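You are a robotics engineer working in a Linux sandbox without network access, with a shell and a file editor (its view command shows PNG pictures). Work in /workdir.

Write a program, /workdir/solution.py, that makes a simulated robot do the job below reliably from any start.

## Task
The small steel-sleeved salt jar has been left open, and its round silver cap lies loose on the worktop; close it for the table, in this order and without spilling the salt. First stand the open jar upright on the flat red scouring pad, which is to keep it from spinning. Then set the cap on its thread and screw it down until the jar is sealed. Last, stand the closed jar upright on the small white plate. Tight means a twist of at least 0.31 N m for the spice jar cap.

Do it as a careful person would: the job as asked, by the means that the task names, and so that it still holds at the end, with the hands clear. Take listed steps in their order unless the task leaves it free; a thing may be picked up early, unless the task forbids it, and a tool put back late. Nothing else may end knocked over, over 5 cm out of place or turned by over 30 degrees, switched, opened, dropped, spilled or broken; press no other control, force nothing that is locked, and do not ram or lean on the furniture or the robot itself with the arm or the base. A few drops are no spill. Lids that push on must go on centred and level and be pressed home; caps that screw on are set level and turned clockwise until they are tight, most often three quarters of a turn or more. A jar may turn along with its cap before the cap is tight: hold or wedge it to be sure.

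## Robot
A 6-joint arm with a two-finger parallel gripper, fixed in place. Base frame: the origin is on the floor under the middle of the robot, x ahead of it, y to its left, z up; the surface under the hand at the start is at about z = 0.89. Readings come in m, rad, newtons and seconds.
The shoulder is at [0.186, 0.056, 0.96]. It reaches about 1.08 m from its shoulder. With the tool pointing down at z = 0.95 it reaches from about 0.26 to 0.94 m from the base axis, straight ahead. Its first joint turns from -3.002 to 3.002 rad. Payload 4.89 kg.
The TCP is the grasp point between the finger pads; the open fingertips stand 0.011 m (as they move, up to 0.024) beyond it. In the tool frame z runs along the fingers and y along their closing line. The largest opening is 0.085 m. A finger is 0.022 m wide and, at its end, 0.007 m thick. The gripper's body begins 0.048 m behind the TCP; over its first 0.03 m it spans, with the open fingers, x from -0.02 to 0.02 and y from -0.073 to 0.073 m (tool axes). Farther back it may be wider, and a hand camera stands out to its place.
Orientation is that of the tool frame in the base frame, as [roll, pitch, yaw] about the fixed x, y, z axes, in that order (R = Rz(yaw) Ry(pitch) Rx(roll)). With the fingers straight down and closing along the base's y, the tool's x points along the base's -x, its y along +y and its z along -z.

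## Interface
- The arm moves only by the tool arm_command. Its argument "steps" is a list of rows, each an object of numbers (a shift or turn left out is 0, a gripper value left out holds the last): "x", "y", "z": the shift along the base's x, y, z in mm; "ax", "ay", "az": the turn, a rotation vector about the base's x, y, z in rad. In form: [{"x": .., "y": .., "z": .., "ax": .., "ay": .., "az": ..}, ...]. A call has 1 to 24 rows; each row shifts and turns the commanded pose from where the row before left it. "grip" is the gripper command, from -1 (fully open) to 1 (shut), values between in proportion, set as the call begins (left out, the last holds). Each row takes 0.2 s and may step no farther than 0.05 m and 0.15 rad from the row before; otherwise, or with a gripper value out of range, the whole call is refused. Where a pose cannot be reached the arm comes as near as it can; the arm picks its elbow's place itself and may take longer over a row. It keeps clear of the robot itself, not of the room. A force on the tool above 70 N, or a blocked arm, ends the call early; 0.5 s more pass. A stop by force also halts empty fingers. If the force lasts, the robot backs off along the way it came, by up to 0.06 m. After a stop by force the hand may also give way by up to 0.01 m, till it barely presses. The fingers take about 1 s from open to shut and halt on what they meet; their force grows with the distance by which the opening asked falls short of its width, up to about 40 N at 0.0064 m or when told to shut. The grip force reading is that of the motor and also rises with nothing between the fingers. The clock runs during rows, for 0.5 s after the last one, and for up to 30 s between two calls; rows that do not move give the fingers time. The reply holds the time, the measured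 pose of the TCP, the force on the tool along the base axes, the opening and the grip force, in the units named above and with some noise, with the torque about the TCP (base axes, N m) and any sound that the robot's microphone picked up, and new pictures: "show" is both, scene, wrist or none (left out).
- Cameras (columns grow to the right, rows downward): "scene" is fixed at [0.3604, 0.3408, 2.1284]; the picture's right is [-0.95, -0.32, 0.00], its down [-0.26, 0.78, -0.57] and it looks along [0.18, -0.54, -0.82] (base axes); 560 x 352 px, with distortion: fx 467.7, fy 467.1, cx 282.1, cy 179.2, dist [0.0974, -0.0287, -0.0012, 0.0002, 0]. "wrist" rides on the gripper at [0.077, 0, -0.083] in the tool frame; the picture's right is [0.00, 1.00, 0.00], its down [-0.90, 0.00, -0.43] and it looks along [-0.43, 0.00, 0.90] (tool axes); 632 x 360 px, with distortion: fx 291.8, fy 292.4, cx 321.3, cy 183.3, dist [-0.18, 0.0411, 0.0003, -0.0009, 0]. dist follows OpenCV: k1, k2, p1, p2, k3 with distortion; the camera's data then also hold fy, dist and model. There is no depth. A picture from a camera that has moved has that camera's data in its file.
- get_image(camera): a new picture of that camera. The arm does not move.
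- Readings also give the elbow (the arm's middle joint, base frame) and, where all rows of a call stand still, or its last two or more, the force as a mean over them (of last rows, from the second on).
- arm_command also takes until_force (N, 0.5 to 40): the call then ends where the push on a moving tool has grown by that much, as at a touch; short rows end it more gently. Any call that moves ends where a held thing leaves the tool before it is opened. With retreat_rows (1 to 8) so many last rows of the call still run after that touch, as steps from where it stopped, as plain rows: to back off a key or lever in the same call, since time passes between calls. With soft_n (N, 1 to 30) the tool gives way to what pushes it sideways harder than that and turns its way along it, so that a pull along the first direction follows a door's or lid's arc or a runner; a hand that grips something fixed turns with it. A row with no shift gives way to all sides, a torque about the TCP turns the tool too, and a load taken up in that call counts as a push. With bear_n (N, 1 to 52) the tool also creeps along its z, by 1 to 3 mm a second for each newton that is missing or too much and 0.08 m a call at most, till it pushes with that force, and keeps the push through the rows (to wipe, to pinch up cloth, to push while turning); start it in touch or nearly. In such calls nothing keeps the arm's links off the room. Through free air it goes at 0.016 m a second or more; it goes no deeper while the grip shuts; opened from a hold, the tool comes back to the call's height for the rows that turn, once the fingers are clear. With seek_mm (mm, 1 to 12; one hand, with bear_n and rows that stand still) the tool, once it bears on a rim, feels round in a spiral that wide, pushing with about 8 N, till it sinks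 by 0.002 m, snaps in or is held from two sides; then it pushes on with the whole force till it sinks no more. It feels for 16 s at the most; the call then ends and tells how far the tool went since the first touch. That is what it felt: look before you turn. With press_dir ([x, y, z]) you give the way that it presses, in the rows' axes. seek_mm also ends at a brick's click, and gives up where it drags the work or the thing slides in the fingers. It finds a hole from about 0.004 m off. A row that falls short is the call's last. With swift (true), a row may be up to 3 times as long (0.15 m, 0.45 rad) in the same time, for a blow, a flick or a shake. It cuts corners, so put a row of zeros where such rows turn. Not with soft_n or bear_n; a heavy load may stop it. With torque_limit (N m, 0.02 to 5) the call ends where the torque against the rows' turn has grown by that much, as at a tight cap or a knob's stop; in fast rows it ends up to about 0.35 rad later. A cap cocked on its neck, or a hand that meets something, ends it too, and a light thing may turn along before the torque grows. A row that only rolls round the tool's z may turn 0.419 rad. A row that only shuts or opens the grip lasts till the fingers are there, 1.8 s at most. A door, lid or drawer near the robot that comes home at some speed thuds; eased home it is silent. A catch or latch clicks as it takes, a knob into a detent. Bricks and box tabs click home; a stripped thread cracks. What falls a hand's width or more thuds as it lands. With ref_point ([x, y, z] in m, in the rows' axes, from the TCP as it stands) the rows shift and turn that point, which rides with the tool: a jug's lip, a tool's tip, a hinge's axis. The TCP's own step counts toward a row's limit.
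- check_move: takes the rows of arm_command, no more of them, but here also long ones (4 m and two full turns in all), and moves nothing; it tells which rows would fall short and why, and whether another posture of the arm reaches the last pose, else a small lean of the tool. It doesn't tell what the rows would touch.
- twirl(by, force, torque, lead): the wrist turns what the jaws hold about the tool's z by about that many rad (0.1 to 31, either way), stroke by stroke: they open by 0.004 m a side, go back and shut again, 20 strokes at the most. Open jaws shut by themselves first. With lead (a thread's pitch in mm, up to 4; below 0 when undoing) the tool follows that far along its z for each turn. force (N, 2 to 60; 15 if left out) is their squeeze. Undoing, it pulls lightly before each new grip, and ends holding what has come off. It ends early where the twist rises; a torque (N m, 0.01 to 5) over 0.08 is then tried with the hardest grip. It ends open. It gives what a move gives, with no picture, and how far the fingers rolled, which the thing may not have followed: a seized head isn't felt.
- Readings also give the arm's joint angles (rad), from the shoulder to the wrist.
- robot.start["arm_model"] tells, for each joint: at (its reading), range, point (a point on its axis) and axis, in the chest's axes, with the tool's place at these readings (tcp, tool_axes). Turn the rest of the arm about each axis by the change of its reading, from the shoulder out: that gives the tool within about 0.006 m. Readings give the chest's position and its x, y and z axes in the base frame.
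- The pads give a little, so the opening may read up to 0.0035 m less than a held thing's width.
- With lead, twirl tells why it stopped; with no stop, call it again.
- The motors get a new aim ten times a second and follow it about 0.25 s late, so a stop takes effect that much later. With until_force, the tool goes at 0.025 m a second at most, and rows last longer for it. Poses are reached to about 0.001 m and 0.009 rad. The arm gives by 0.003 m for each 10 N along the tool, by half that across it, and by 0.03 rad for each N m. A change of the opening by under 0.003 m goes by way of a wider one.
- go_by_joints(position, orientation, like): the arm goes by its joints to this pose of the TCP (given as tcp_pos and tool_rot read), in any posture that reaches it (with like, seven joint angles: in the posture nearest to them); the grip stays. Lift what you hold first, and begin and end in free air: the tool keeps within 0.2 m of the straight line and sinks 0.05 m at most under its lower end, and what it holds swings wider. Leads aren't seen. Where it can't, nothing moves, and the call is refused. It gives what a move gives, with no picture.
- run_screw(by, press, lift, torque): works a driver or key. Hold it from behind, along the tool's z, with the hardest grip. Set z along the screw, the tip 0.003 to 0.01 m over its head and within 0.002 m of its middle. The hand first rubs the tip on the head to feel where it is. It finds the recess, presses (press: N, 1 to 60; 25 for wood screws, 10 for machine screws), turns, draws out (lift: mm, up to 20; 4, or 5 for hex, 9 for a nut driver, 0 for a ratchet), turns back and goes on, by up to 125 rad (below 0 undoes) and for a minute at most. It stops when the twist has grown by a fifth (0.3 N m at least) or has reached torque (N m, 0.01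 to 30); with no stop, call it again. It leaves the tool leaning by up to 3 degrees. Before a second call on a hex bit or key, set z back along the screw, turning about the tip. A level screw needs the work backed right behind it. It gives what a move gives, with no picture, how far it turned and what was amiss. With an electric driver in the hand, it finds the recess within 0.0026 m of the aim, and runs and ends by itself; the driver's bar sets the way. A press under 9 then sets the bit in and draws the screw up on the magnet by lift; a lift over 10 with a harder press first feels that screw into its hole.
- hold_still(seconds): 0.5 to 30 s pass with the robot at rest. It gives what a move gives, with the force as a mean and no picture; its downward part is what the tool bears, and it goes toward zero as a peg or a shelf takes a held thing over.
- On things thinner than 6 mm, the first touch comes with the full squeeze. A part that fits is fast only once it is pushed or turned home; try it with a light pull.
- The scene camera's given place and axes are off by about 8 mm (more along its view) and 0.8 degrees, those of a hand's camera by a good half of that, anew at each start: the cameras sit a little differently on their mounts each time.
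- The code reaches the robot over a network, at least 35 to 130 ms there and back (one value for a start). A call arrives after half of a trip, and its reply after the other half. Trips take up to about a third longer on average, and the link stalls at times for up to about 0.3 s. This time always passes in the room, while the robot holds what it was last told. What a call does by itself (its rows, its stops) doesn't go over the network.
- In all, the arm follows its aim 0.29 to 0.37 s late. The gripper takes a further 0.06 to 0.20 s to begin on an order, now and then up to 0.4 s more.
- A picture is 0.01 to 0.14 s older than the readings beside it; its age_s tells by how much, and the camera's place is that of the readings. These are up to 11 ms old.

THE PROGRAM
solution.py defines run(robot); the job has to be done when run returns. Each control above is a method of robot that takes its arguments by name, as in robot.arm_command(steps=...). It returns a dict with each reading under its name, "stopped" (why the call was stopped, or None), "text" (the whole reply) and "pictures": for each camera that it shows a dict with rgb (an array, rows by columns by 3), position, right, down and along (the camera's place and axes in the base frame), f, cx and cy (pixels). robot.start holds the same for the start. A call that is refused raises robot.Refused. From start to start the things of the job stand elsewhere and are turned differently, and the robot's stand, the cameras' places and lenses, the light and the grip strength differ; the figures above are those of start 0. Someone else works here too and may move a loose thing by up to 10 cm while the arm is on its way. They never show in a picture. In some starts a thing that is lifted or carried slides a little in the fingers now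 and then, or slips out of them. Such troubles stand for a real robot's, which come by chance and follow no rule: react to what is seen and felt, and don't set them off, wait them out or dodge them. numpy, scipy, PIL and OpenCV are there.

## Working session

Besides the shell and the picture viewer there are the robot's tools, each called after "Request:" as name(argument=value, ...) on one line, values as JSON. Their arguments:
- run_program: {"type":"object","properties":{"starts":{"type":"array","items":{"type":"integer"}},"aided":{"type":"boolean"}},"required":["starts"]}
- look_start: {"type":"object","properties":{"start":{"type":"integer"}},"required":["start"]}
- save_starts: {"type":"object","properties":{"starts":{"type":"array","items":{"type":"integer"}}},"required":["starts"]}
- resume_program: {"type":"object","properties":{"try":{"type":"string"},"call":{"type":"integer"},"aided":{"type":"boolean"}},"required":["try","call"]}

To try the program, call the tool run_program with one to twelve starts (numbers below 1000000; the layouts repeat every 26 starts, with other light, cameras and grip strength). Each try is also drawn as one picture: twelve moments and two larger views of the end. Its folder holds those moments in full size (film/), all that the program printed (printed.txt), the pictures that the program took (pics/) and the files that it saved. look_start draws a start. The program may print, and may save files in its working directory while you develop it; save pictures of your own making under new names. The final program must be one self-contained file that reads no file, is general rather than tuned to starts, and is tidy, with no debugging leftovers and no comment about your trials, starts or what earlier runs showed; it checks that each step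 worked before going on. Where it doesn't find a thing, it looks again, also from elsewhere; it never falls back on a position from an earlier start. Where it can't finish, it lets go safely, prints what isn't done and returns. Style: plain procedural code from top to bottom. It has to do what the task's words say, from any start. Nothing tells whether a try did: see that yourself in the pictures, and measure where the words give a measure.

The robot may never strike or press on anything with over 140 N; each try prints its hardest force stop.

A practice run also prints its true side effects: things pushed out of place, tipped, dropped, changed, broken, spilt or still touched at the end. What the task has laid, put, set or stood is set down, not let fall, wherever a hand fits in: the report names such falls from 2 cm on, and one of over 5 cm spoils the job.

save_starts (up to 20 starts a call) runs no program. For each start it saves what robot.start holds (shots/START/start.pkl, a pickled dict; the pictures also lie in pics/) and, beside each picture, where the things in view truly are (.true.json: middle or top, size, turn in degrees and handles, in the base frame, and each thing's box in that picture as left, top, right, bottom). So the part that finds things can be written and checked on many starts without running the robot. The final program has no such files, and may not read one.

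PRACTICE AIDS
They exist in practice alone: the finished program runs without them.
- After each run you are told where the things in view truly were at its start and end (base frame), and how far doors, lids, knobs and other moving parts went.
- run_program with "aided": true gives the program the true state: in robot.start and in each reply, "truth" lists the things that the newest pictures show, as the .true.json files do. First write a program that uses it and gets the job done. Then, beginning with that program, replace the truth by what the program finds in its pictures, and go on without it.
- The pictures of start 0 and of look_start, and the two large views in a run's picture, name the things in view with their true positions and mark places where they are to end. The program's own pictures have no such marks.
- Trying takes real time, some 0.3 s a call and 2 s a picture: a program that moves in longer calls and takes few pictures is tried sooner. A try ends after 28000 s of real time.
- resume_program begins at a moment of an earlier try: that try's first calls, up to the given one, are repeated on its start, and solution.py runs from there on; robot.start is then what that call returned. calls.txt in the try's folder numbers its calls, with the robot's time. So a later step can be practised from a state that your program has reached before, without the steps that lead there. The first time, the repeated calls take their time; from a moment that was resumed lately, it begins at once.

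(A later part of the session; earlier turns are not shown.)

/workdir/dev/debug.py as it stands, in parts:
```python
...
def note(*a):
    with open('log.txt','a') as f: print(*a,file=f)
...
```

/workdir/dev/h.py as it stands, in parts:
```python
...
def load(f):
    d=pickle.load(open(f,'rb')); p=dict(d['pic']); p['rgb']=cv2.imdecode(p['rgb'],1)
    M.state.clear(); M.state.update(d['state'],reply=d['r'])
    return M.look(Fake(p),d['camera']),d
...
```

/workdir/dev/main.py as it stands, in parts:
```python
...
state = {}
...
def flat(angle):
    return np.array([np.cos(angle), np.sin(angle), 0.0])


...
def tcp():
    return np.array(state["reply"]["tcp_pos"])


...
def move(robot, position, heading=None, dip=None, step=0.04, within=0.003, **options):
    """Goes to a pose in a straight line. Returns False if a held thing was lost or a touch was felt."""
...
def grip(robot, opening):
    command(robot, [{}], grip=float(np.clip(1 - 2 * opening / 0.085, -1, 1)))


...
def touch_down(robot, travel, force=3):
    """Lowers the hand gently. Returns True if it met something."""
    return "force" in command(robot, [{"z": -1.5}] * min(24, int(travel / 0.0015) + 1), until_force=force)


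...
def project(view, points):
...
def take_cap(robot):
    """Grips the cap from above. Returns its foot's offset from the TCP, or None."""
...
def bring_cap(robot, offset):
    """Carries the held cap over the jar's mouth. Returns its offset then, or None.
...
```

Request:
run_program(starts=[610,611,612,613,614], aided=true)

```text
start 610: the program ran to its end; ended at 284 s after 198 calls; force stops 0; side effects: shaker/cap tipped; shaker/cap was dropped, not set down; picture: runs/051_start610/film.png
truly, at the start (base frame, m): rock salt jar middle [0.907, -0.086, 0.938], turned 111.0 degrees; scouring pad middle [0.71, -0.176, 0.895], turned -3.0 degrees; side plate middle [0.673, -0.535, 0.9], turned 125.0 degrees; cereal bowl middle [0.64, 0.27, 0.921], turned -90.0 degrees; mug middle [0.63, 0.07, 0.937], turned 110.0 degrees; kitchen scale tare button middle [0.604, 0.405, 0.909], slid to -0.0 (shut 0.0, open 0.002); tumbler middle [0.75, 0.18, 0.936], turned -90.0 degrees
truly, at the end (base frame, m): rock salt jar middle [0.671, -0.179, 0.947], turned 105.0 degrees; scouring pad middle [0.71, -0.176, 0.894], turned -3.0 degrees; side plate middle [0.673, -0.535, 0.9], turned 125.0 degrees; cereal bowl middle [0.64, 0.27, 0.921], turned -90.0 degrees
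truly, parts that move: kitchen scale tare button slides from 0 (shut) to 2 (open) mm: -0 at the start, -0 to -0 on the way, -0 at the end; pepper mill head turns from 0 (shut) to 360 (open) degrees: 0 at the start, 0 to 0 on the way, 0 at the end; sesame mill head turns from 0 (shut) to 360 (open) degrees: -0 at the start, -0 to -0 on the way, -0 at the end; strip light switch turns from -5 (shut) to 5 (open) degrees: 5 at the start, 5 to 5 on the way, 5 at the end; downlight switch turns from -5 (shut) to 5 (open) degrees: 5 at the start, 5 to 5 on the way, 5 at the end; kettle switch turns from 0 (shut) to 14 (open) degrees: 0 at the start, 0 to 0 on the way, 0 at the end
Stopped, as the cap wasn't found. Not done: screw the cap tight, stand the jar on the plate.

start 611: the program ran to its end; ended at 288 s after 179 calls; force stops 0; side effects: shaker/cap tipped; picture: runs/051_start611/film.png
truly, at the start (base frame, m): rock salt jar middle [0.885, -0.038, 0.938], turned -91.0 degrees; scouring pad middle [0.556, -0.188, 0.895], turned 175.0 degrees; side plate middle [0.489, -0.469, 0.9], turned -172.0 degrees; wooden spatula middle [0.795, -0.245, 1.285], turned -38.0 degrees; wide turner middle [0.796, -0.194, 1.32], turned -38.0 degrees; narrow turner middle [0.794, -0.149, 1.327], turned -38.0 degrees; palm scrubber middle [0.786, -0.282, 1.36], turned -150.0 degrees; serving spoon middle [0.796, -0.101, 1.323], turned -38.0 degrees; palm scrubber middle [0.804, -0.313, 1.352], turned -150.0 degrees; ladle middle [0.793, -0.064, 1.326], turned -38.0 degrees; cotton glove middle [0.785, -0.384, 1.342], its own corners [[0.731, -0.334, 1.339], [0.747, -0.365, 1.267], [0.822, -0.426, 1.265], [0.811, -0.397, 1.436]], 22% lying open; spice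 jar cap middle [0.54, -0.08, 0.897], turned -90.0 degrees; cotton glove middle [0.817, -0.38, 1.342], its own corners [[0.78, -0.338, 1.265], [0.791, -0.367, 1.436], [0.871, -0.43, 1.339], [0.855, -0.399, 1.267]], 23% lying open; rubber glove middle [0.79, -0.499, 1.285], its own corners [[0.722, -0.461, 1.217], [0.725, -0.48, 1.226], [0.849, -0.534, 1.149], [0.825, -0.507, 1.449]], 15% lying open; rubber glove middle [0.812, -0.486, 1.285], its own corners [[0.746, -0.444, 1.217], [0.777, -0.479, 1.448], [0.876, -0.511, 1.149], [0.855, -0.493, 1.234]], 16% lying open
truly, at the end (base frame, m): rock salt jar middle [0.557, -0.19, 0.947], turned -147.0 degrees; scouring pad middle [0.556, -0.188, 0.894], turned 175.0 degrees; side plate middle [0.489, -0.469, 0.9], turned -172.0 degrees; cereal bowl middle [0.64, 0.32, 0.921], turned -90.0 degrees; kitchen scale tare button middle [0.604, 0.455, 0.909], slid to -0.0 (shut 0.0, open 0.002); mug middle [0.63, 0.12, 0.937], turned 110.0 degrees
truly, parts that move: pepper mill head turns from 0 (shut) to 360 (open) degrees: 0 at the start, 0 to 0 on the way, 0 at the end; sesame mill head turns from 0 (shut) to 360 (open) degrees: -0 at the start, -0 to -0 on the way, -0 at the end; kitchen scale tare button slides from 0 (shut) to 2 (open) mm: -0 at the start, -0 to -0 on the way, -0 at the end
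Stopped, as the cap wasn't found. Not done: screw the cap tight, stand the jar on the plate.

start 612: the program ran to its end; ended at 210 s after 138 calls; force stops 0; side effects: shaker/cap tipped; picture: runs/051_start612/film.png
truly, at the start (base frame, m): rock salt jar middle [0.894, -0.072, 0.938], turned -24.0 degrees; scouring pad middle [0.674, -0.284, 0.895], turned 19.0 degrees; side plate middle [0.727, -0.572, 0.9], turned -172.0 degrees; spice jar cap middle [0.54, -0.13, 0.897], turned -90.0 degrees; wide turner middle [0.796, -0.244, 1.32], turned -38.0 degrees; wooden spatula middle [0.795, -0.295, 1.285], turned -38.0 degrees
truly, at the end (base frame, m): rock salt jar middle [0.669, -0.284, 0.947], turned -39.0 degrees; scouring pad middle [0.674, -0.284, 0.894], turned 19.0 degrees; side plate middle [0.727, -0.572, 0.9], turned -172.0 degrees; cereal bowl middle [0.64, 0.27, 0.921], turned -90.0 degrees
truly, parts that move: pepper mill head turns from 0 (shut) to 360 (open) degrees: 0 at the start, 0 to 0 on the way, 0 at the end; sesame mill head turns from 0 (shut) to 360 (open) degrees: -0 at the start, -0 to -0 on the way, -0 at the end; cutlery drawer slides from 0 (shut) to 420 (open) mm: 0 at the start, 0 to 0 on the way, 0 at the end; kitchen scale tare button slides from 0 (shut) to 2 (open) mm: -0 at the start, -0 to -0 on the way, -0 at the end; kettle switch turns from 0 (shut) to 14 (open) degrees: 0 at the start, 0 to 0 on the way, 0 at the end; strip light switch turns from -5 (shut) to 5 (open) degrees: 5 at the start, 5 to 5 on the way, 5 at the end; downlight switch turns from -5 (shut) to 5 (open) degrees: 5 at the start, 5 to 5 on the way, 5 at the end
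Stopped, as the cap wasn't found. Not done: screw the cap tight, stand the jar on the plate.

start 613: the program ran to its end; ended at 276 s after 201 calls; force stops 0; side effects: shaker/cap tipped; picture: runs/051_start613/film.png
truly, at the start (base frame, m): rock salt jar middle [0.956, -0.061, 0.938], turned -68.0 degrees; scouring pad middle [0.752, -0.184, 0.895], turned -52.0 degrees; side plate middle [0.528, -0.589, 0.9], turned 34.0 degrees
truly, at the end (base frame, m): rock salt jar middle [0.718, -0.165, 0.947], turned -73.0 degrees; scouring pad middle [0.752, -0.184, 0.894], turned -52.0 degrees; side plate middle [0.528, -0.589, 0.9], turned 34.0 degrees; kitchen scale tare button middle [0.654, 0.405, 0.909], slid to -0.0 (shut 0.0, open 0.002); kitchen scale middle [0.74, 0.46, 0.899], turned -90.0 degrees; cereal bowl middle [0.69, 0.27, 0.921], turned -90.0 degrees; tumbler middle [0.8, 0.18, 0.936], turned -90.0 degrees; kettle switch middle [0.713, 0.663, 0.928], turned to 0.0 degrees (shut 0.0, open 14.0); teaspoon middle [0.62, 0.7, 0.897], turned -90.0 degrees; kettle middle [0.81, 0.687, 1.004], turned -90.0 degrees; cutlery drawer middle [0.601, 0.227, 0.75], slid to 0.0 (shut 0.0, open 0.42); mug middle [0.68, 0.07, 0.937], turned 110.0 degrees; measuring jug middle [0.95, 0.2, 0.962], turned 90.0 degrees; kettle base middle [0.81, 0.718, 0.901], turned -90.0 degrees; kettle base cord middle [0.986, 0.608, 0.918]; kettle base plug middle [1.038, 0.57, 1.04], turned -90.0 degrees
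truly, parts that move: pepper mill head turns from 0 (shut) to 360 (open) degrees: 0 at the start, 0 to 0 on the way, 0 at the end; sesame mill head turns from 0 (shut) to 360 (open) degrees: -0 at the start, -0 to -0 on the way, -0 at the end; cutlery drawer slides from 0 (shut) to 420 (open) mm: 0 at the start, 0 to 0 on the way, 0 at the end; strip light switch turns from -5 (shut) to 5 (open) degrees: 5 at the start, 5 to 5 on the way, 5 at the end; kitchen scale tare button slides from 0 (shut) to 2 (open) mm: -0 at the start, -0 to -0 on the way, -0 at the end; kettle lid turns from 0 (shut) to 82 (open) degrees: -0 at the start, -0 to -0 on the way, -0 at the end; kettle switch turns from 0 (shut) to 14 (open) degrees: 0 at the start, 0 to 0 on the way, 0 at the end
Traceback (most recent call last):
  File "solution.py", line 963, in run
    try: _run(Spy(robot))
         ~~~~^^^^^^^^^^^^
  File "solution.py", line 898, in run
    if start_thread(robot) and tighten(robot):
       ~~~~~~~~~~~~^^^^^^^
  File "solution.py", line 973, in start_thread
    DONE.append(1); off=take_cap(robot); off=bring_cap(robot,off); note('    INJECT on the mouth')
                                             ~~~~~~~~~^^^^^^^^^^^
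  File "solution.py", line 786, in bring_cap
    over = jar[2] + JAR_HEIGHT + 0.016 - offset[2]
                                         ~~~~~~^^^
TypeError: 'NoneType' object is not subscriptable

start 614: the program ran to its end; ended at 317 s after 205 calls; force stops 0; side effects: shaker/cap tipped; shaker/cap was dropped, not set down; picture: runs/051_start614/film.png
truly, at the start (base frame, m): rock salt jar middle [0.894, -0.157, 0.938], turned 19.0 degrees; scouring pad middle [0.752, -0.236, 0.895], turned -54.0 degrees; side plate middle [0.389, -0.616, 0.9], turned -178.0 degrees; spice jar cap middle [0.54, -0.18, 0.897], turned -90.0 degrees; wooden spatula middle [0.795, -0.345, 1.285], turned -38.0 degrees; wide turner middle [0.796, -0.294, 1.32], turned -38.0 degrees; palm scrubber middle [0.786, -0.382, 1.36], turned -150.0 degrees; narrow turner middle [0.794, -0.249, 1.327], turned -38.0 degrees
truly, at the end (base frame, m): rock salt jar middle [0.713, -0.214, 0.947], turned 18.0 degrees; scouring pad middle [0.753, -0.237, 0.894], turned -54.0 degrees; side plate middle [0.389, -0.616, 0.9], turned -178.0 degrees; cereal bowl middle [0.64, 0.22, 0.921], turned -90.0 degrees
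truly, parts that move: pepper mill head turns from 0 (shut) to 360 (open) degrees: 0 at the start, 0 to 0 on the way, 0 at the end; sesame mill head turns from 0 (shut) to 360 (open) degrees: -0 at the start, -0 to -0 on the way, -0 at the end; cutlery drawer slides from 0 (shut) to 420 (open) mm: 0 at the start, 0 to 0 on the way, 0 at the end; kitchen scale tare button slides from 0 (shut) to 2 (open) mm: -0 at the start, -0 to -0 on the way, -0 at the end; kettle switch turns from 0 (shut) to 14 (open) degrees: 0 at the start, 0 to 0 on the way, 0 at the end; strip light switch turns from -5 (shut) to 5 (open) degrees: 5 at the start, 5 to 5 on the way, 5 at the end
Stopped, as the cap wasn't found. Not done: screw the cap tight, stand the jar on the plate.
```

```bash
cd /workdir; python3 dev/sum.py 051 | cut -c1-420; grep -H "INJECT\|lifts_jar" runs/051_start*/log.txt | cut -c1-170
```

```text
051_start610 t=284.2 pics=78 ang=None Gj Gc Gc Gc Gc cap-tilt166@48
    >> Stopped, as the cap wasn't found. Not done: screw the cap tight, stand the jar on the plate.
051_start611 t=287.9 pics=74 ang=None Gj Gc Gc Gc [181.2 start_thread.g heard: thud] cap-tilt169@42
    >> Stopped, as the cap wasn't found. Not done: screw the cap tight, stand the jar on the plate.
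051_start612 t=209.9 pics=62 ang=None Gj Gc cap-tilt48@27
    >> Stopped, as the cap wasn't found. Not done: screw the cap tight, stand the jar on the plate.
051_start613 t=275.5 pics=83 ang=None Gj Gc Gc [118.4 start_thread.g heard: thud] Gc cap-tilt163@41
    >> ion.py", line 963, in run
    try: _run(Spy(robot))
         ~~~~^^^^^^^^^^^^
  File "solution.py", line 898, in run
    if start_thread(robot) and tighten(robot):
       ~~~~~~~~~~~~^^^^^^^
  File "solution.py", line 973, in start_thread
    DONE.append(1); off=take_cap(robot); off=bring_cap(robot,off); note('    INJECT on the mouth')
                                             ~~~~~~~~~^^^^^^^^^^^
  File "solution.py", line 786, in bring_cap
    over = jar[2] + JAR_HEIGHT + 0.016 - offset[2]
                                         ~~~~~~^^^
TypeError: 'NoneType' object is not subscriptable
051_start614 t=317.3 pics=85 ang=None Gj Gc cap-tilt11@25 Gc Gc [177.3 start_thread.g heard: thud] cap-tilt169@44 Gc [208.6 start_thread.g heard: thud] cap-tilt180@51
    >> Stopped, as the cap wasn't found. Not done: screw the cap tight, stand the jar on the plate.
runs/051_start610/log.txt:    INJECT drop 0.09 -> -0.018 0.087 -0.002 tilt 0 depth 0.35
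runs/051_start610/log.txt:    INJECT drop 0.012 -> -0.001 0.011 0.103 tilt 0 depth 0.37
runs/051_start610/log.txt:    INJECT drop 0.012 -> 0.001 0.014 0.103 tilt 0 depth 0.37
runs/051_start610/log.txt:    INJECT drop 0.04 -> 0.001 0.066 0.004 tilt 166 depth 0.37
runs/051_start611/log.txt:    INJECT drop 0.012 -> 0.001 0.011 0.103 tilt 0 depth 0.25
runs/051_start611/log.txt:    INJECT drop 0.012 -> -0.000 0.012 0.103 tilt 0 depth 0.25
runs/051_start611/log.txt:    INJECT drop 0.04 -> 0.005 0.071 0.003 tilt 169 depth 0.26
runs/051_start612/log.txt:    INJECT drop 0.04 -> -0.005 0.048 0.014 tilt 48 depth 0.36
runs/051_start613/log.txt:    INJECT drop 0.012 -> 0.000 0.010 0.103 tilt 0 depth 0.37
runs/051_start613/log.txt:    INJECT drop 0.09 -> -0.008 0.083 -0.002 tilt 0 depth 0.37
runs/051_start613/log.txt:    INJECT drop 0.04 -> -0.002 0.057 0.005 tilt 163 depth 0.37
runs/051_start614/log.txt:    INJECT drop 0.052 -> -0.026 0.048 0.003 tilt 11 depth 0.38
runs/051_start614/log.txt:    INJECT drop 0.052 -> -0.024 0.047 0.003 tilt 11 depth 0.38
runs/051_start614/log.txt:    INJECT drop 0.052 -> -0.062 0.014 0.003 tilt 169 depth 0.34
runs/051_start614/log.txt:    INJECT drop 0.09 -> -0.012 0.091 -0.002 tilt 180 depth 0.39
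```

```bash
cd /workdir; cp dev/main.py dev/main_v7.py; cp dev/main.py solution.py; python3 -c "import ast;ast.parse(open('solution.py').read())"; wc -l solution.py; grep -c "truth\|INJECT" solution.py; ls runs/051_start610/*.pkl | sed -n 44,56p
```

```text
910 solution.py
0
runs/051_start610/44_sight_jar.pkl
runs/051_start610/45_look_towards.pkl
runs/051_start610/46_take_cap.pkl
runs/051_start610/47_take_cap.pkl
runs/051_start610/48_look_towards.pkl
runs/051_start610/49_start_thread.pkl
runs/051_start610/50_look_towards.pkl
runs/051_start610/51_sight_jar.pkl
runs/051_start610/52_look_towards.pkl
runs/051_start610/53_look_towards.pkl
runs/051_start610/54_clues.pkl
runs/051_start610/55_look_towards.pkl
runs/051_start610/56_look_towards.pkl
```

Request:
run_program(starts=[531,620])

```text
start 531: the program ran to its end; ended at 197 s after 132 calls; force stops 0; side effects: none; picture: runs/052_start531/film.png
truly, at the start (base frame, m): rock salt jar middle [1.011, -0.009, 0.938], turned -22.0 degrees; scouring pad middle [0.743, -0.123, 0.895], turned -12.0 degrees; side plate middle [0.677, -0.573, 0.9], turned 106.0 degrees; spice jar cap middle [0.59, -0.08, 0.897], turned -90.0 degrees; mug middle [0.68, 0.12, 0.937], turned 110.0 degrees; ladle middle [0.843, -0.064, 1.326], turned -38.0 degrees; serving spoon middle [0.846, -0.101, 1.323], turned -38.0 degrees; narrow turner middle [0.844, -0.149, 1.327], turned -38.0 degrees; wide turner middle [0.846, -0.194, 1.32], turned -38.0 degrees; wooden spatula middle [0.845, -0.245, 1.285], turned -38.0 degrees
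truly, at the end (base frame, m): rock salt jar middle [0.678, -0.57, 0.944], turned -59.0 degrees; scouring pad middle [0.744, -0.124, 0.895], turned -13.0 degrees; side plate middle [0.677, -0.573, 0.9], turned 106.0 degrees; spice jar cap middle [0.678, -0.57, 1.0], turned 85.0 degrees; rubber glove middle [0.84, -0.5, 1.285], its own corners [[0.772, -0.461, 1.217], [0.775, -0.48, 1.226], [0.899, -0.534, 1.149], [0.875, -0.508, 1.449]], 15% lying open; rubber glove middle [0.862, -0.487, 1.285], its own corners [[0.796, -0.444, 1.217], [0.827, -0.479, 1.448], [0.926, -0.512, 1.149], [0.905, -0.494, 1.234]], 16% lying open; cotton glove middle [0.835, -0.384, 1.342], its own corners [[0.781, -0.334, 1.339], [0.797, -0.365, 1.267], [0.872, -0.426, 1.265], [0.861, -0.397, 1.436]], 22% lying open; wooden spatula middle [0.845, -0.245, 1.285], turned -38.0 degrees; palm scrubber middle [0.836, -0.282, 1.36], turned -150.0 degrees
truly, parts that move: pepper mill head turns from 0 (shut) to 360 (open) degrees: 0 at the start, 0 to 0 on the way, 0 at the end; sesame mill head turns from 0 (shut) to 360 (open) degrees: -0 at the start, -0 to -0 on the way, -0 at the end; small tongs arm turns from 0 (shut) to 3 (open) degrees: -0 at the start, -0 to -0 on the way, -0 at the end
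The jar is closed and stands on the plate.

start 620: the program ran to its end; ended at 198 s after 124 calls; force stops 0; side effects: none; picture: runs/052_start620/film.png
truly, at the start (base frame, m): rock salt jar middle [0.966, -0.097, 0.938], turned 95.0 degrees; scouring pad middle [0.538, -0.333, 0.895], turned 11.0 degrees; side plate middle [0.462, -0.516, 0.9], turned 83.0 degrees; spice jar cap middle [0.59, -0.13, 0.897], turned -90.0 degrees; narrow turner middle [0.844, -0.199, 1.327], turned -38.0 degrees; serving spoon middle [0.846, -0.151, 1.323], turned -38.0 degrees; ladle middle [0.843, -0.114, 1.326], turned -38.0 degrees; wide turner middle [0.846, -0.244, 1.32], turned -38.0 degrees; wooden spatula middle [0.845, -0.295, 1.285], turned -38.0 degrees; mug middle [0.68, 0.07, 0.937], turned 110.0 degrees; palm scrubber middle [0.836, -0.332, 1.36], turned -150.0 degrees; palm scrubber middle [0.854, -0.363, 1.352], turned -150.0 degrees; cotton glove middle [0.835, -0.434, 1.342], its own corners [[0.781, -0.384, 1.339], [0.797, -0.415, 1.267], [0.872, -0.476, 1.265], [0.861, -0.447, 1.436]], 22% lying open; cotton glove middle [0.867, -0.43, 1.342], its own corners [[0.83, -0.388, 1.265], [0.841, -0.417, 1.436], [0.921, -0.48, 1.339], [0.905, -0.449, 1.267]], 23% lying open
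truly, at the end (base frame, m): rock salt jar middle [0.462, -0.515, 0.944], turned 57.0 degrees; scouring pad middle [0.539, -0.335, 0.895], turned 11.0 degrees; side plate middle [0.462, -0.516, 0.9], turned 83.0 degrees; spice jar cap middle [0.462, -0.515, 1.0], turned 14.0 degrees
truly, parts that move: sesame mill head turns from 0 (shut) to 360 (open) degrees: -0 at the start, -0 to -0 on the way, -0 at the end; cutlery drawer slides from 0 (shut) to 420 (open) mm: 0 at the start, 0 to 0 on the way, 0 at the end; pepper mill head turns from 0 (shut) to 360 (open) degrees: 0 at the start, 0 to 0 on the way, 0 at the end
The jar is closed and stands on the plate.
```

```bash
cd /workdir/dev; python3 - <<'E'
import pickle,glob,cv2,numpy as np, main as M
ims=[]
for f in sorted(glob.glob('/workdir/runs/051_start61*/[0-9]*.pkl')):
    d=pickle.load(open(f,'rb'))
    c=d['T'].get('cap')
    if not c or c['tilt']<30 or d['camera']!='wrist': continue
    p=d['pic']; v=dict(p,origin=np.array(p['position']),axes=np.column_stack([p['right'],p['down'],p['along']]))
    C=np.array(c['centre']); dist=np.linalg.norm(C-v['origin']); u=M.project(v,C[None])[0]
    if dist>0.34 or not(40<u[0]<590 and 40<u[1]<320): continue
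    im=cv2.imdecode(p['rgb'],1)[...,::-1]; r=int(0.055*292/dist)
    crop=cv2.resize(cv2.getRectSubPix(np.ascontiguousarray(im),(2*r,2*r),tuple(map(float,u))),(200,200),interpolation=cv2.INTER_CUBIC)
    cv2.putText(crop,f.split('start')[1][:6]+f" {c['tilt']} {dist:.2f}",(2,14),0,0.45,(0,255,255),1); ims.append(crop)
print(len(ims)); ims=ims[::max(1,len(ims)//18)][:18]
while len(ims)%6: ims.append(ims[0]*0)
cv2.imwrite('z.jpg',np.vstack([np.hstack(ims[i:i+6]) for i in range(0,len(ims),6)]))
E
```

```text
28
```

View /workdir/dev/z.jpg

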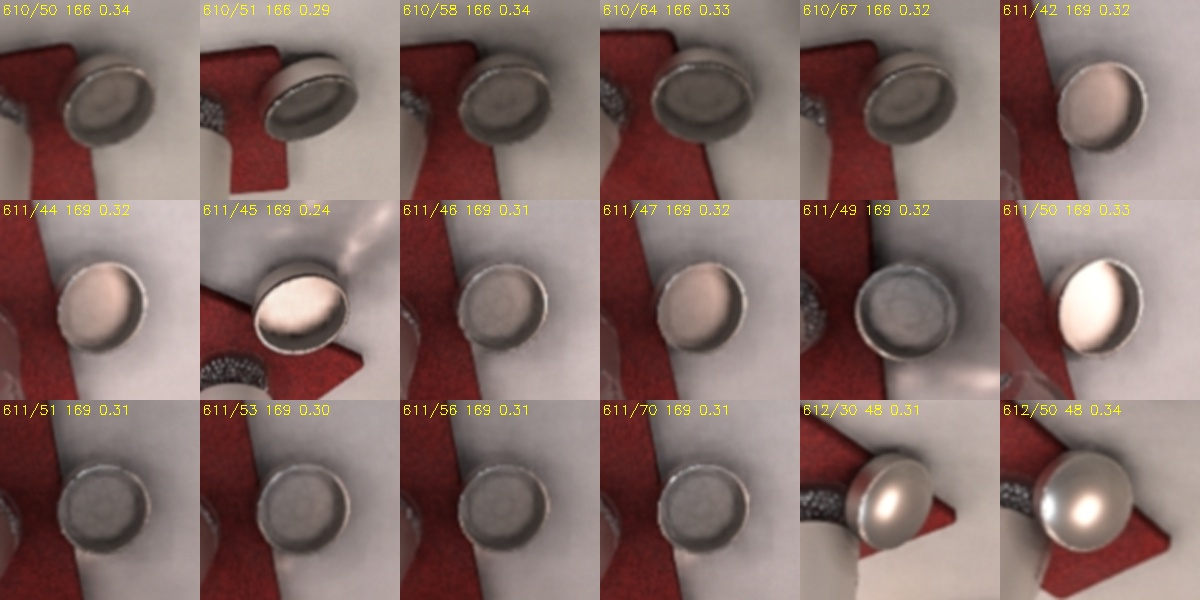

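```bash
cd /workdir/dev; cat > inject4.py <<'E'

# ---- fault injection (dev only): the cap is first left on the mouth without being turned
RNG=np.random.default_rng(); DONE=[]
_st=start_thread
def start_thread(robot):
    if not DONE:
        DONE.append(1); off=take_cap(robot)
        if off is not None: off=bring_cap(robot,off)
        e=RNG.choice([0,0,0.002,0.004]); note('    INJECT on the mouth',e)
        if off is not None:
            move(robot,tcp()+e*flat(RNG.uniform(0,6.3)),within=0.001); touch_down(robot,0.02); state['cap']=tcp()
        grip(robot,0.066)
        return False
    return _st(robot)
E
cat main.py debug.py inject4.py > ../solution.py
```

```text
(no output)
```

Request:
run_program(starts=[621,622,623,624], aided=true)

```text
start 621: the program ran to its end; ended at 285 s after 164 calls; force stops 0; side effects: none; picture: runs/053_start621/film.png
truly, at the start (base frame, m): rock salt jar middle [0.869, -0.097, 0.938], turned -123.0 degrees; scouring pad middle [0.442, -0.304, 0.895], turned 14.0 degrees; side plate middle [0.382, -0.561, 0.9], turned -21.0 degrees; spice jar cap middle [0.54, -0.13, 0.897], turned -90.0 degrees
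truly, at the end (base frame, m): rock salt jar middle [0.38, -0.559, 0.944], turned 156.0 degrees; scouring pad middle [0.445, -0.306, 0.895], turned 13.0 degrees; side plate middle [0.382, -0.561, 0.9], turned -21.0 degrees; spice jar cap middle [0.38, -0.559, 1.0], turned 10.0 degrees
truly, parts that move: pepper mill head turns from 0 (shut) to 360 (open) degrees: 0 at the start, 0 to 0 on the way, 0 at the end; sesame mill head turns from 0 (shut) to 360 (open) degrees: -0 at the start, -0 to -0 on the way, -0 at the end
The jar is closed and stands on the plate.

start 622: the program ran to its end; ended at 256 s after 164 calls; force stops 0; side effects: none; picture: runs/053_start622/film.png
truly, at the start (base frame, m): rock salt jar middle [0.876, -0.108, 0.938], turned 155.0 degrees; scouring pad middle [0.382, -0.406, 0.895], turned 55.0 degrees; side plate middle [0.609, -0.536, 0.9], turned 158.0 degrees; cereal bowl middle [0.64, 0.22, 0.921], turned -90.0 degrees; mug middle [0.63, 0.02, 0.937], turned 110.0 degrees; kitchen scale tare button middle [0.604, 0.355, 0.909], slid to -0.0 (shut 0.0, open 0.002); tumbler middle [0.75, 0.13, 0.936], turned -90.0 degrees
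truly, at the end (base frame, m): rock salt jar middle [0.609, -0.536, 0.944], turned 124.0 degrees; scouring pad middle [0.378, -0.41, 0.895], turned 55.0 degrees; side plate middle [0.609, -0.536, 0.9], turned 158.0 degrees; spice jar cap middle [0.609, -0.536, 1.0], turned 65.0 degrees; wooden spatula middle [0.795, -0.345, 1.285], turned -38.0 degrees; wide turner middle [0.796, -0.294, 1.32], turned -38.0 degrees; palm scrubber middle [0.786, -0.382, 1.36], turned -150.0 degrees; narrow turner middle [0.794, -0.249, 1.327], turned -38.0 degrees; palm scrubber middle [0.804, -0.413, 1.352], turned -150.0 degrees; cotton glove middle [0.785, -0.484, 1.342], its own corners [[0.731, -0.434, 1.339], [0.747, -0.465, 1.267], [0.822, -0.526, 1.265], [0.811, -0.497, 1.436]], 22% lying open
truly, parts that move: kitchen scale tare button slides from 0 (shut) to 2 (open) mm: -0 at the start, -0 to -0 on the way, -0 at the end; cutlery drawer slides from 0 (shut) to 420 (open) mm: 0 at the start, 0 to 0 on the way, 0 at the end; pepper mill head turns from 0 (shut) to 360 (open) degrees: 0 at the start, 0 to 0 on the way, 0 at the end; sesame mill head turns from 0 (shut) to 360 (open) degrees: -0 at the start, -0 to -0 on the way, -0 at the end; strip light switch turns from -5 (shut) to 5 (open) degrees: 5 at the start, 5 to 5 on the way, 5 at the end; small tongs arm turns from 0 (shut) to 3 (open) degrees: -0 at the start, -0 to -0 on the way, -0 at the end
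The jar is closed and stands on the plate.

start 623: the program ran to its end; ended at 313 s after 193 calls; force stops 0; side effects: none; picture: runs/053_start623/film.png
truly, at the start (base frame, m): rock salt jar middle [0.941, -0.08, 0.938], turned 14.0 degrees; scouring pad middle [0.542, -0.318, 0.895], turned -31.0 degrees; side plate middle [0.613, -0.582, 0.9], turned -34.0 degrees; spice jar cap middle [0.54, -0.13, 0.897], turned -90.0 degrees; narrow turner middle [0.794, -0.199, 1.327], turned -38.0 degrees; serving spoon middle [0.796, -0.151, 1.323], turned -38.0 degrees; wide turner middle [0.796, -0.244, 1.32], turned -38.0 degrees; ladle middle [0.793, -0.114, 1.326], turned -38.0 degrees; wooden spatula middle [0.795, -0.295, 1.285], turned -38.0 degrees; palm scrubber middle [0.786, -0.332, 1.36], turned -150.0 degrees; mug middle [0.63, 0.07, 0.937], turned 110.0 degrees; cotton glove middle [0.785, -0.434, 1.342], its own corners [[0.731, -0.384, 1.339], [0.747, -0.415, 1.267], [0.822, -0.476, 1.265], [0.811, -0.447, 1.436]], 22% lying open
truly, at the end (base frame, m): rock salt jar middle [0.613, -0.581, 0.944], turned -16.0 degrees; scouring pad middle [0.543, -0.318, 0.895], turned -31.0 degrees; side plate middle [0.613, -0.582, 0.9], turned -34.0 degrees; spice jar cap middle [0.613, -0.581, 1.0], turned -151.0 degrees; wooden spatula middle [0.795, -0.295, 1.285], turned -38.0 degrees; rubber glove middle [0.79, -0.55, 1.285], its own corners [[0.722, -0.511, 1.217], [0.725, -0.53, 1.226], [0.849, -0.584, 1.149], [0.825, -0.558, 1.449]], 15% lying open; rubber glove middle [0.812, -0.537, 1.285], its own corners [[0.746, -0.494, 1.217], [0.777, -0.529, 1.448], [0.876, -0.562, 1.149], [0.855, -0.544, 1.234]], 16% lying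 open; cotton glove middle [0.785, -0.434, 1.342], its own corners [[0.731, -0.384, 1.339], [0.747, -0.415, 1.267], [0.822, -0.476, 1.265], [0.811, -0.447, 1.436]], 22% lying open; palm scrubber middle [0.786, -0.332, 1.36], turned -150.0 degrees; wide turner middle [0.796, -0.244, 1.32], turned -38.0 degrees
truly, parts that move: sesame mill head turns from 0 (shut) to 360 (open) degrees: -0 at the start, -0 to -0 on the way, -0 at the end; pepper mill head turns from 0 (shut) to 360 (open) degrees: 0 at the start, 0 to 0 on the way, 0 at the end; kitchen scale tare button slides from 0 (shut) to 2 (open) mm: -0 at the start, -0 to -0 on the way, -0 at the end; long tongs arm turns from 0 (shut) to 4 (open) degrees: -0 at the start, -0 to -0 on the way, -0 at the end
The jar is closed and stands on the plate.

start 624: the program ran to its end; ended at 229 s after 155 calls; force stops 0; side effects: none; picture: runs/053_start624/film.png
truly, at the start (base frame, m): rock salt jar middle [0.947, -0.09, 0.938], turned 13.0 degrees; scouring pad middle [0.709, -0.354, 0.895], turned 23.0 degrees; side plate middle [0.442, -0.584, 0.9], turned 27.0 degrees; mug middle [0.68, 0.07, 0.937], turned 110.0 degrees; spice jar cap middle [0.59, -0.13, 0.897], turned -90.0 degrees; ladle middle [0.843, -0.114, 1.326], turned -38.0 degrees; serving spoon middle [0.846, -0.151, 1.323], turned -38.0 degrees; cereal bowl middle [0.69, 0.27, 0.921], turned -90.0 degrees; narrow turner middle [0.844, -0.199, 1.327], turned -38.0 degrees; tumbler middle [0.8, 0.18, 0.936], turned -90.0 degrees; wide turner middle [0.846, -0.244, 1.32], turned -38.0 degrees; sesame pinch pot middle [0.86, 0.06, 0.913], turned -90.0 degrees; wooden spatula middle [0.845, -0.295, 1.285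], turned -38.0 degrees
truly, at the end (base frame, m): rock salt jar middle [0.444, -0.583, 0.944], turned -11.0 degrees; scouring pad middle [0.71, -0.352, 0.895], turned 23.0 degrees; side plate middle [0.442, -0.584, 0.9], turned 27.0 degrees; spice jar cap middle [0.444, -0.583, 1.0], turned 4.0 degrees
truly, parts that move: sesame mill head turns from 0 (shut) to 360 (open) degrees: -0 at the start, -0 to -0 on the way, -0 at the end; pepper mill head turns from 0 (shut) to 360 (open) degrees: 0 at the start, 0 to 0 on the way, 0 at the end; cutlery drawer slides from 0 (shut) to 420 (open) mm: 0 at the start, 0 to 0 on the way, 0 at the end
The jar is closed and stands on the plate.
```

```bash
cd /workdir; cp dev/main.py solution.py; python3 dev/sum.py 053 | cut -c1-420; grep -H -A1 "INJECT\|lifts_jar" runs/053_start*/log.txt | grep -v "^--" | cut -c1-190
```

```text
053_start621 t=284.8 pics=50 ang=263.0 Gj Gc Gc TQ24 [207.0 tighten stopped in row 3: the held thing left the tool; the commande] [208.4 tighten stopped in row 3: the held thing left the tool; the commande] TQ3 TQ3 Gj
053_start622 t=256.2 pics=52 ang=260.0 Gj Gc Gc [181.4 tighten stopped in row 3: the held thing left the tool; the commande] TQ23 TQ3 Gj
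053_start623 t=313.0 pics=61 ang=261.0 Gj Gc Gc Gc [220.7 tighten stopped in row 3: the held thing left the tool; the commande] TQ23 TQ3 Gj
053_start624 t=229.5 pics=50 ang=259.0 Gj Gc Gc [152.8 tighten stopped in row 3: the held thing left the tool; the commande] TQ23 TQ3 Gj
runs/053_start621/log.txt:    INJECT on the mouth 0.004
runs/053_start621/log.txt-121.6 start_thread.m n2 | 0.4402 -0.3045 1.0276 | 1.566 1.567 | F 0.5 0.4 0.7 Tz 0.0 w 0.0506 g 39.6 q7 -2.517 
runs/053_start621/log.txt:158.3 lifts_jar n13 | 0.4412 -0.3066 1.0283 | 1.577 1.566 | F -0.6 0.1 0.3 Tz -0.04 w 0.0503 g 39.0 q7 -2.531 
runs/053_start621/log.txt-159.5 bring_cap.m n2 | 0.4412 -0.3064 1.0488 | 1.576 1.573 | F -0.6 0.2 0.3 Tz -0.02 w 0.0503 g 39.9 q7 -2.532 
runs/053_start622/log.txt:    INJECT on the mouth 0.0
runs/053_start622/log.txt-126.2 start_thread.m n2 | 0.3828 -0.4072 1.0288 | 1.400 1.571 | F 0.0 0.0 0.8 Tz 0.02 w 0.0495 g 21.9 q7 -2.562 
runs/053_start622/log.txt:161.9 lifts_jar n13 | 0.3804 -0.4066 1.0292 | 1.402 1.573 | F -0.5 0.1 -2.4 Tz 0.01 w 0.0496 g 21.7 q7 -2.566 
runs/053_start622/log.txt-164.2 start_thread.t n14 | 0.3814 -0.4073 1.0208 | 1.402 1.573 | F 0.1 1.1 -0.3 Tz 0.0 w 0.0496 g 21.7 q7 -2.566 stopped in row 9: the force on the tool changed by 
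runs/053_start623/log.txt:    INJECT on the mouth 0.0
runs/053_start623/log.txt-120.4 start_thread.m n2 | 0.5406 -0.3198 1.0282 | 1.566 1.567 | F 0.1 0.6 0.4 Tz 0.02 w 0.0501 g 20.6 q7 -2.389 
runs/053_start623/log.txt:154.6 lifts_jar n13 | 0.5418 -0.3210 1.0284 | 1.569 1.568 | F -0.2 -0.3 -1.0 Tz 0.0 w 0.0498 g 20.9 q7 -2.389 
runs/053_start623/log.txt-155.7 bring_cap.m n2 | 0.5418 -0.3211 1.0482 | 1.569 1.568 | F -0.5 0.4 -2.1 Tz 0.02 w 0.0498 g 20.9 q7 -2.389 
runs/053_start623/log.txt:199.3 lifts_jar n13 | 0.5404 -0.3236 1.0298 | 1.566 1.568 | F 0.6 0.7 -2.0 Tz -0.03 w 0.0498 g 21.2 q7 -2.395 
runs/053_start623/log.txt-201.6 start_thread.t n14 | 0.5401 -0.3248 1.0203 | 1.566 1.568 | F -0.4 0.2 -1.2 Tz 0.0 w 0.0498 g 20.8 q7 -2.396 stopped in row 8: the force on the tool changed by
runs/053_start624/log.txt:    INJECT on the mouth 0.002
runs/053_start624/log.txt-101.7 start_thread.m n2 | 0.7112 -0.3560 1.0314 | 1.576 1.562 | F 0.5 -0.2 0.2 Tz 0.01 w 0.0505 g 39.1 q7 -2.26 
runs/053_start624/log.txt:131.6 lifts_jar n13 | 0.7100 -0.3539 1.0290 | 1.571 1.575 | F -0.6 0.2 -1.7 Tz -0.04 w 0.0504 g 39.1 q7 -2.25 
runs/053_start624/log.txt-134.0 start_thread.t n14 | 0.7088 -0.3539 1.0197 | 1.571 1.575 | F 0.3 -0.2 -0.8 Tz -0.01 w 0.0504 g 39.0 q7 -2.251 stopped in row 9: the force on the tool changed 
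```

```bash
cd /workdir; grep "press_and\|tighten " runs/053_start621/log.txt | cut -c1-200; grep -h "press_and_turn n24" runs/053_start62[234]/log.txt | cut -c1-170; python3 - <<'E'
import pickle,glob
ks=set()
for f in glob.glob('/workdir/runs/053_start622/*.pkl'): ks|=set(pickle.load(open(f,'rb'))['r'])
print(ks)
E
grep -rhi "mean" runs/00*/printed.txt runs/01*/printed.txt 2>/dev/null | head -5 | cut -c1-250
```

```text
  pic 36 tighten wrist
192.9 press_and_turn n5 | 0.4421 -0.3023 1.0324 | 1.273 1.575 | F -0.4 3.8 43.5 Tz -0.01 w 0.0316 g 6.0 q7 -2.218 
199.2 press_and_turn n24 | 0.4430 -0.3043 0.9844 | -1.001 1.548 | F -1.3 1.5 8.4 Tz -0.07 w 0.0876 g 1.2 q7 0.052 stopped in row 24: the torque grew by the amount asked; the commanded 
207.0 tighten n3 | 0.4440 -0.3045 1.0129 | -0.995 1.546 | F -0.6 1.0 13.5 Tz -0.01 w 0.0738 g 7.6 q7 0.049 stopped in row 3: the held thing left the tool; the commanded pose is 
208.4 tighten n3 | 0.4436 -0.3046 1.0270 | -0.995 1.548 | F -0.6 -0.3 0.3 Tz 0.03 w 0.0647 g 0.0 q7 0.047 stopped in row 3: the held thing left the tool; the commanded pose is 
  pic 37 tighten wrist
223.8 press_and_turn n5 | 0.4449 -0.3057 1.0312 | 1.266 1.578 | F -1.2 2.6 43.2 Tz -0.02 w 0.032 g 6.1 q7 -2.211 
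224.8 press_and_turn n24 | 0.4450 -0.3062 1.0321 | 1.240 1.573 | F 0.7 -1.2 2.9 Tz 0.0 w 0.0297 g 0.9 q7 -2.187 stopped in row 3: the torque grew by the amount asked; the commanded p
227.4 press_and_turn n5 | 0.4453 -0.3075 1.0315 | 1.243 1.576 | F -1.9 3.3 45.2 Tz 0.0 w 0.03 g 6.6 q7 -2.19 
228.4 press_and_turn n8 | 0.4460 -0.3074 1.0320 | 1.233 1.575 | F -0.7 0.2 5.2 Tz -0.07 w 0.028 g 1.5 q7 -2.178 stopped in row 3: the torque grew by the amount asked; the commanded p
230.5 tighten n3 | 0.4463 -0.3086 1.0672 | 1.233 1.575 | F 0.2 0.3 0.0 Tz -0.03 w 0.0299 g 0.0 q7 -2.18 
180.4 press_and_turn n24 | 0.3823 -0.4101 1.0322 | -1.297 1.555 | F -3.4 -2.1 45.9 Tz 0.04 w 0.0343 g 9.4 q7 0.14 
202.1 press_and_turn n24 | 0.3778 -0.4133 1.0321 | -1.060 1.564 | F 0.0 -0.6 7.2 Tz -0.01 w 0.0295 g 0.7 q7 -0.115 stopped in row 23: the torque grew by the amount asked;
219.2 press_and_turn n24 | 0.5423 -0.3268 1.0325 | -1.126 1.557 | F 0.0 -5.6 45.6 Tz 0.06 w 0.034 g 8.0 q7 0.302 
243.2 press_and_turn n24 | 0.5439 -0.3266 1.0322 | -0.894 1.562 | F -0.1 0.8 6.3 Tz 0.04 w 0.0285 g 0.7 q7 0.07 stopped in row 23: the torque grew by the amount asked; th
151.4 press_and_turn n24 | 0.7092 -0.3554 1.0327 | -1.126 1.555 | F -0.5 -4.2 45.3 Tz 0.04 w 0.0317 g 6.4 q7 0.445 
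173.6 press_and_turn n24 | 0.7100 -0.3529 1.0320 | -0.894 1.559 | F -0.9 -1.2 4.9 Tz 0.0 w 0.0299 g 0.2 q7 0.218 stopped in row 23: the torque grew by the amount asked; t
{'elbow', "joints allow a turn about the tool's z of", 'grasp_force', 'time_s', 'the forearm leant on something, up to 43 N', 'joint angles', 'chest axes', 'tool_rot', 'hardest press of base, trunk or arm so far', 'tcp_pos', 'wrist_torque', 'mean force', 'stopped', 'opening', 'ft_force', 'chest position'}
     ['mean force: [-0.22, -0.05, 0.05]', "joints allow a turn about the tool's z of: [3.142, -2.793]"]
     ['mean force: [-0.19, 0.24, -1.7]']
```

```bash
cd /workdir; python3 - <<'E'
import pickle,glob,os
base={'elbow',"joints allow a turn about the tool's z of",'grasp_force','time_s','joint angles','chest axes','tool_rot','tcp_pos','wrist_torque','mean force','stopped','opening','ft_force','chest position'}
n=0
for d in sorted(glob.glob('runs/0[3-5]*_start*')):
    fs=sorted(glob.glob(d+'/[0-9]*.pkl'),key=lambda f:int(os.path.basename(f).split('_')[0]))
    if not fs: continue
    n+=1; seen=set()
    for f in fs:
        r=pickle.load(open(f,'rb'))['r']
        for k in set(r)-base:
            if k not in seen:
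                seen.add(k); print(d[5:],int(d.split('start')[1])%26,os.path.basename(f),r['time_s'],k,r[k],r['tcp_pos'],r['joint angles'])
print(n)
E
```

```text
034_start46 20 16_carry.pkl 45.4 stopped in row 4 the force on the tool changed by as much as was asked; the commanded pose now lies on the row's line, as far along as the tool got [0.9801, -0.0241, 0.979] [-0.185, 0.831, 0.0, 1.216, 2.883, 1.522, -0.044]
034_start50 24 16_take_jar.pkl 43.8 the forearm leant on something, up to 26 N  [0.8665, -0.1062, 0.955] [-0.318, 0.649, 0.0, 1.632, 3.115, 1.497, -0.066]
034_start50 24 17_carry.pkl 52.5 hardest press of base, trunk or arm so far 31 N [0.8284, -0.0965, 0.9806] [-0.325, 0.536, 0.0, 1.751, 3.126, 1.492, -0.068]
046_start269 9 46_carry.pkl 227.3 stopped in row 10 the force on the tool changed by as much as was asked; the commanded pose now lies on the row's line, as far along as the tool got [0.4478, -0.1975, 0.9837] [-0.37, 0.024, 0.0, 2.258, 2.452, 2.396, 1.347]
046_start336 24 16_take_jar.pkl 43.8 hardest press of base, trunk or arm so far 51 N [0.8689, -0.1058, 0.9557] [-0.316, 0.654, 0.0, 1.623, 3.11, 1.497, -0.068]
046_start336 24 16_take_jar.pkl 43.8 the forearm leant on something, up to 51 N  [0.8689, -0.1058, 0.9557] [-0.316, 0.654, 0.0, 1.623, 3.11, 1.497, -0.068]
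047_start349 11 41_carry.pkl 171.9 stopped in row 5 the force on the tool changed by as much as was asked; the commanded pose now lies on the row's line, as far along as the tool got [0.7044, -0.218, 0.9835] [-0.599, 0.353, 0.0, 2.04, 3.215, 1.365, -0.18]
047_start411 21 17_carry.pkl 45.9 stopped in row 5 the force on the tool changed by as much as was asked; the commanded pose now lies on the row's line, as far along as the tool got [0.875, -0.0183, 0.9789] [-0.229, 0.613, 0.0, 1.618, 3.06, 1.435, -0.122]
047_start414 24 20_take_jar.pkl 66.7 the forearm leant on something, up to 54 N  [0.8676, -0.1062, 0.9556] [-0.318, 0.651, 0.0, 1.628, 3.112, 1.499, -0.061]
047_start414 24 20_take_jar.pkl 66.7 hardest press of base, trunk or arm so far 54 N [0.8676, -0.1062, 0.9556] [-0.318, 0.651, 0.0, 1.628, 3.112, 1.499, -0.061]
050_start600 2 16_carry.pkl 44.9 stopped in row 6 the force on the tool changed by as much as was asked; the commanded pose now lies on the row's line, as far along as the tool got [0.8997, -0.0095, 0.9783] [-0.19, 0.663, 0.0, 1.529, 3.026, 1.506, -0.058]
050_start603 5 18_carry.pkl 51.1 stopped in row 1 the force on the tool changed by as much as was asked; the commanded pose now lies on the row's line, as far along as the tool got [0.8764, -0.1408, 0.9787] [-0.354, 0.641, 0.0, 1.569, 3.042, 1.497, -0.068]
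050_start608 10 37_take_cap.pkl 139.4 out of reach, approached as far as the arm can row 1 (row 1: joint 3 at its end (1 is at the shoulder); short by 0.007 m and 0.035 rad) [0.7158, -0.5701, 1.041] [-0.969, 1.168, 0.0, 0.019, 1.131, 1.218, -1.751]
053_start622 24 16_take_jar.pkl 42.8 the forearm leant on something, up to 43 N  [0.8675, -0.1061, 0.9563] [-0.318, 0.651, 0.0, 1.63, 3.117, 1.496, -0.065]
053_start622 24 16_take_jar.pkl 42.8 hardest press of base, trunk or arm so far 43 N [0.8675, -0.1061, 0.9563] [-0.318, 0.651, 0.0, 1.63, 3.117, 1.496, -0.065]
58
```

```bash
cd /workdir/dev; for b in 034 046 047 053; do python3 clr.py $b; done 2>&1 | awk '{printf "%d ", $1%26; print}' | sort -n | cut -c1-150; grep "take_jar\|clear_head\|carry" ../runs/053_start622/log.txt | head -14 | cut -c1-130
```

```text
0 52 19 take_jar/w2/mug | 22 carry/w2/mug
0 624 18 take_jar/w2/mug | 21 carry/w2/mug
1 53 17 take_jar/w2/mug | 21 carry/w2/mug
2 210 15 take_jar/w2/mug | 19 carry/w2/mug
2 54 17 take_jar/w2/mug | 21 carry/w2/mug
3 55 10 take_jar/w2/mug | 14 carry/w2/mug
6 292 11 take_jar/w2/mug | 15 carry/w2/mug
6 32 13 take_jar/w2/mug | 17 carry/w2/mug
9 269 14 take_jar/w2/mug | 16 take_jar/fing/pcorn | 18 carry/fing/pcorn | 25 carry/w2/mug
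10 114 6 tighten/w2/cg | 6 press_and_turn/w2/cg | 6 bring_cap/w2/cg | 6 start_thread/w2/cg
11 349 12 take_jar/fing/ppot | 23 carry/w3/la0 | 25 carry/fing/ppot | 26 tighten/box/wt0
11 349 13 take_jar/fing/ppot | 24 carry/fing/ppot | 25 tighten/box/wt0 | 25 carry/w3/la0
11 375 11 take_jar/fing/ppot | 21 tighten/box/wt0 | 22 carry/w3/la0 | 25 carry/fing/ppot
15 327 5 take_jar/w2/mug | 10 carry/w2/mug | 25 tighten/box/wt0
16 406 6 bring_cap/w2/la0 | 10 rise/box/wt0 | 10 tighten/box/wt0 | 14 take_jar/w2/mug
17 407 11 take_jar/w2/mug | 15 carry/w2/mug | 27 take_jar/cam/mug
18 122 12 take_jar/w2/mug | 16 carry/w2/mug
18 122 12 take_jar/w2/mug | 16 carry/w2/mug
18 200 11 take_jar/w2/mug | 15 carry/w2/mug
18 408 12 take_jar/w2/mug | 15 carry/w2/mug
18 44 10 take_jar/w2/mug | 14 carry/w2/mug
19 409 14 take_jar/w2/mug | 18 carry/w2/mug
19 45 14 take_jar/w2/mug | 17 carry/w2/mug
20 410 15 carry/w3/la0 | 20 take_jar/fing/pcorn | 25 carry/fing/pcorn | 28 take_jar/w2/mug
20 46 11 carry/w2/la0 | 14 carry/w3/la0 | 23 take_jar/fing/pcorn | 28 carry/fing/pcorn
21 411 22 take_jar/w2/mug | 25 carry/w2/mug | 29 take_jar/fing/mug
21 47 20 take_jar/w2/mug | 23 carry/w2/mug | 28 tighten/box/la0
22 334 22 take_jar/w2/mug | 23 take_jar/fing/pcorn | 28 carry/w2/mug | 28 carry/fing/pcorn
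22 412 22 take_jar/w2/mug | 26 carry/w2/mug | 28 carry/fing/pcorn
22 48 22 take_jar/w2/mug | 23 take_jar/fing/pcorn | 28 carry/w2/mug | 29 carry/fing/pcorn
23 283 23 take_jar/w2/mug | 27 carry/w2/mug
23 413 22 take_jar/w2/mug | 25 carry/w2/mug
23 49 22 take_jar/w2/mug | 25 carry/w2/mug
23 621 22 take_jar/w2/mug | 25 carry/w2/mug
24 336 1 take_jar/w2/mug | 5 carry/w2/mug | 15 take_jar/cam/mug | 24 carry/cam/mug
24 414 1 take_jar/w2/mug | 5 carry/w2/mug | 6 back_off/cam/mug | 15 take_jar/cam/mug
24 50 1 take_jar/w2/mug | 5 carry/w2/mug | 15 take_jar/cam/mug | 21 carry/cam/mug
24 622 1 take_jar/w2/mug | 5 carry/w2/mug | 14 take_jar/cam/mug | 24 carry/cam/mug
25 51 17 take_jar/w2/mug | 25 carry/w2/mug | 27 carry/w3/la0
25 623 17 take_jar/w2/mug | 23 carry/w2/mug | 27 carry/w3/la0
     clear_heading  -0.2194 
35.0 take_jar.g n1 | 0.6620 -0.0827 1.0598 | -0.137 0.873 | F -0.6 0.1 1.2 Tz 0.03 w 0.0611 g 0.1 q7 -0.234 
36.6 take_jar.m n5 | 0.7811 -0.0868 1.0111 | -0.219 0.737 | F 0.0 0.0 -1.4 Tz 0.0 w 0.0611 g 0.0 q7 -0.079 
  pic 14 take_jar wrist
38.4 take_jar.m n4 | 0.8278 -0.0959 0.9636 | -0.218 0.728 | F 0.3 -0.4 1.0 Tz 0.03 w 0.0611 g 0.0 q7 -0.068 
  pic 15 take_jar wrist
40.7 take_jar.m n5 | 0.8661 -0.1049 0.9555 | -0.219 0.731 | F -0.6 1.1 -0.2 Tz -0.03 w 0.0611 g 0.0 q7 -0.068 
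41.7 take_jar.m n2 | 0.8672 -0.1057 0.9567 | -0.219 0.730 | F 0.3 0.1 0.2 Tz 0.01 w 0.0611 g 0.1 q7 -0.068 
42.8 take_jar.m n2 | 0.8675 -0.1061 0.9563 | -0.221 0.730 | F 0.4 -0.5 -0.5 Tz 0.01 w 0.0611 g 0.0 q7 -0.065 
  pic 16 take_jar wrist
45.1 take_jar.g n1 | 0.8671 -0.1058 0.9546 | -0.219 0.737 | F -0.4 -0.8 -1.7 Tz -0.02 w 0.0489 g 21.8 q7 -0.063 
47.0 carry.m n6 | 0.8673 -0.1044 0.9742 | -0.220 0.736 | F 0.0 -1.0 -1.4 Tz 0.0 w 0.0489 g 21.8 q7 -0.065 
48.1 carry.m n2 | 0.8675 -0.1070 0.9779 | -0.220 0.736 | F -0.5 -0.9 -1.6 Tz 0.0 w 0.0489 g 21.0 q7 -0.066 
50.6 carry.m n7 | 0.8291 -0.0975 0.9782 | -0.220 0.731 | F -0.1 0.2 -1.7 Tz -0.02 w 0.0489 g 21.5 q7 -0.068 
```

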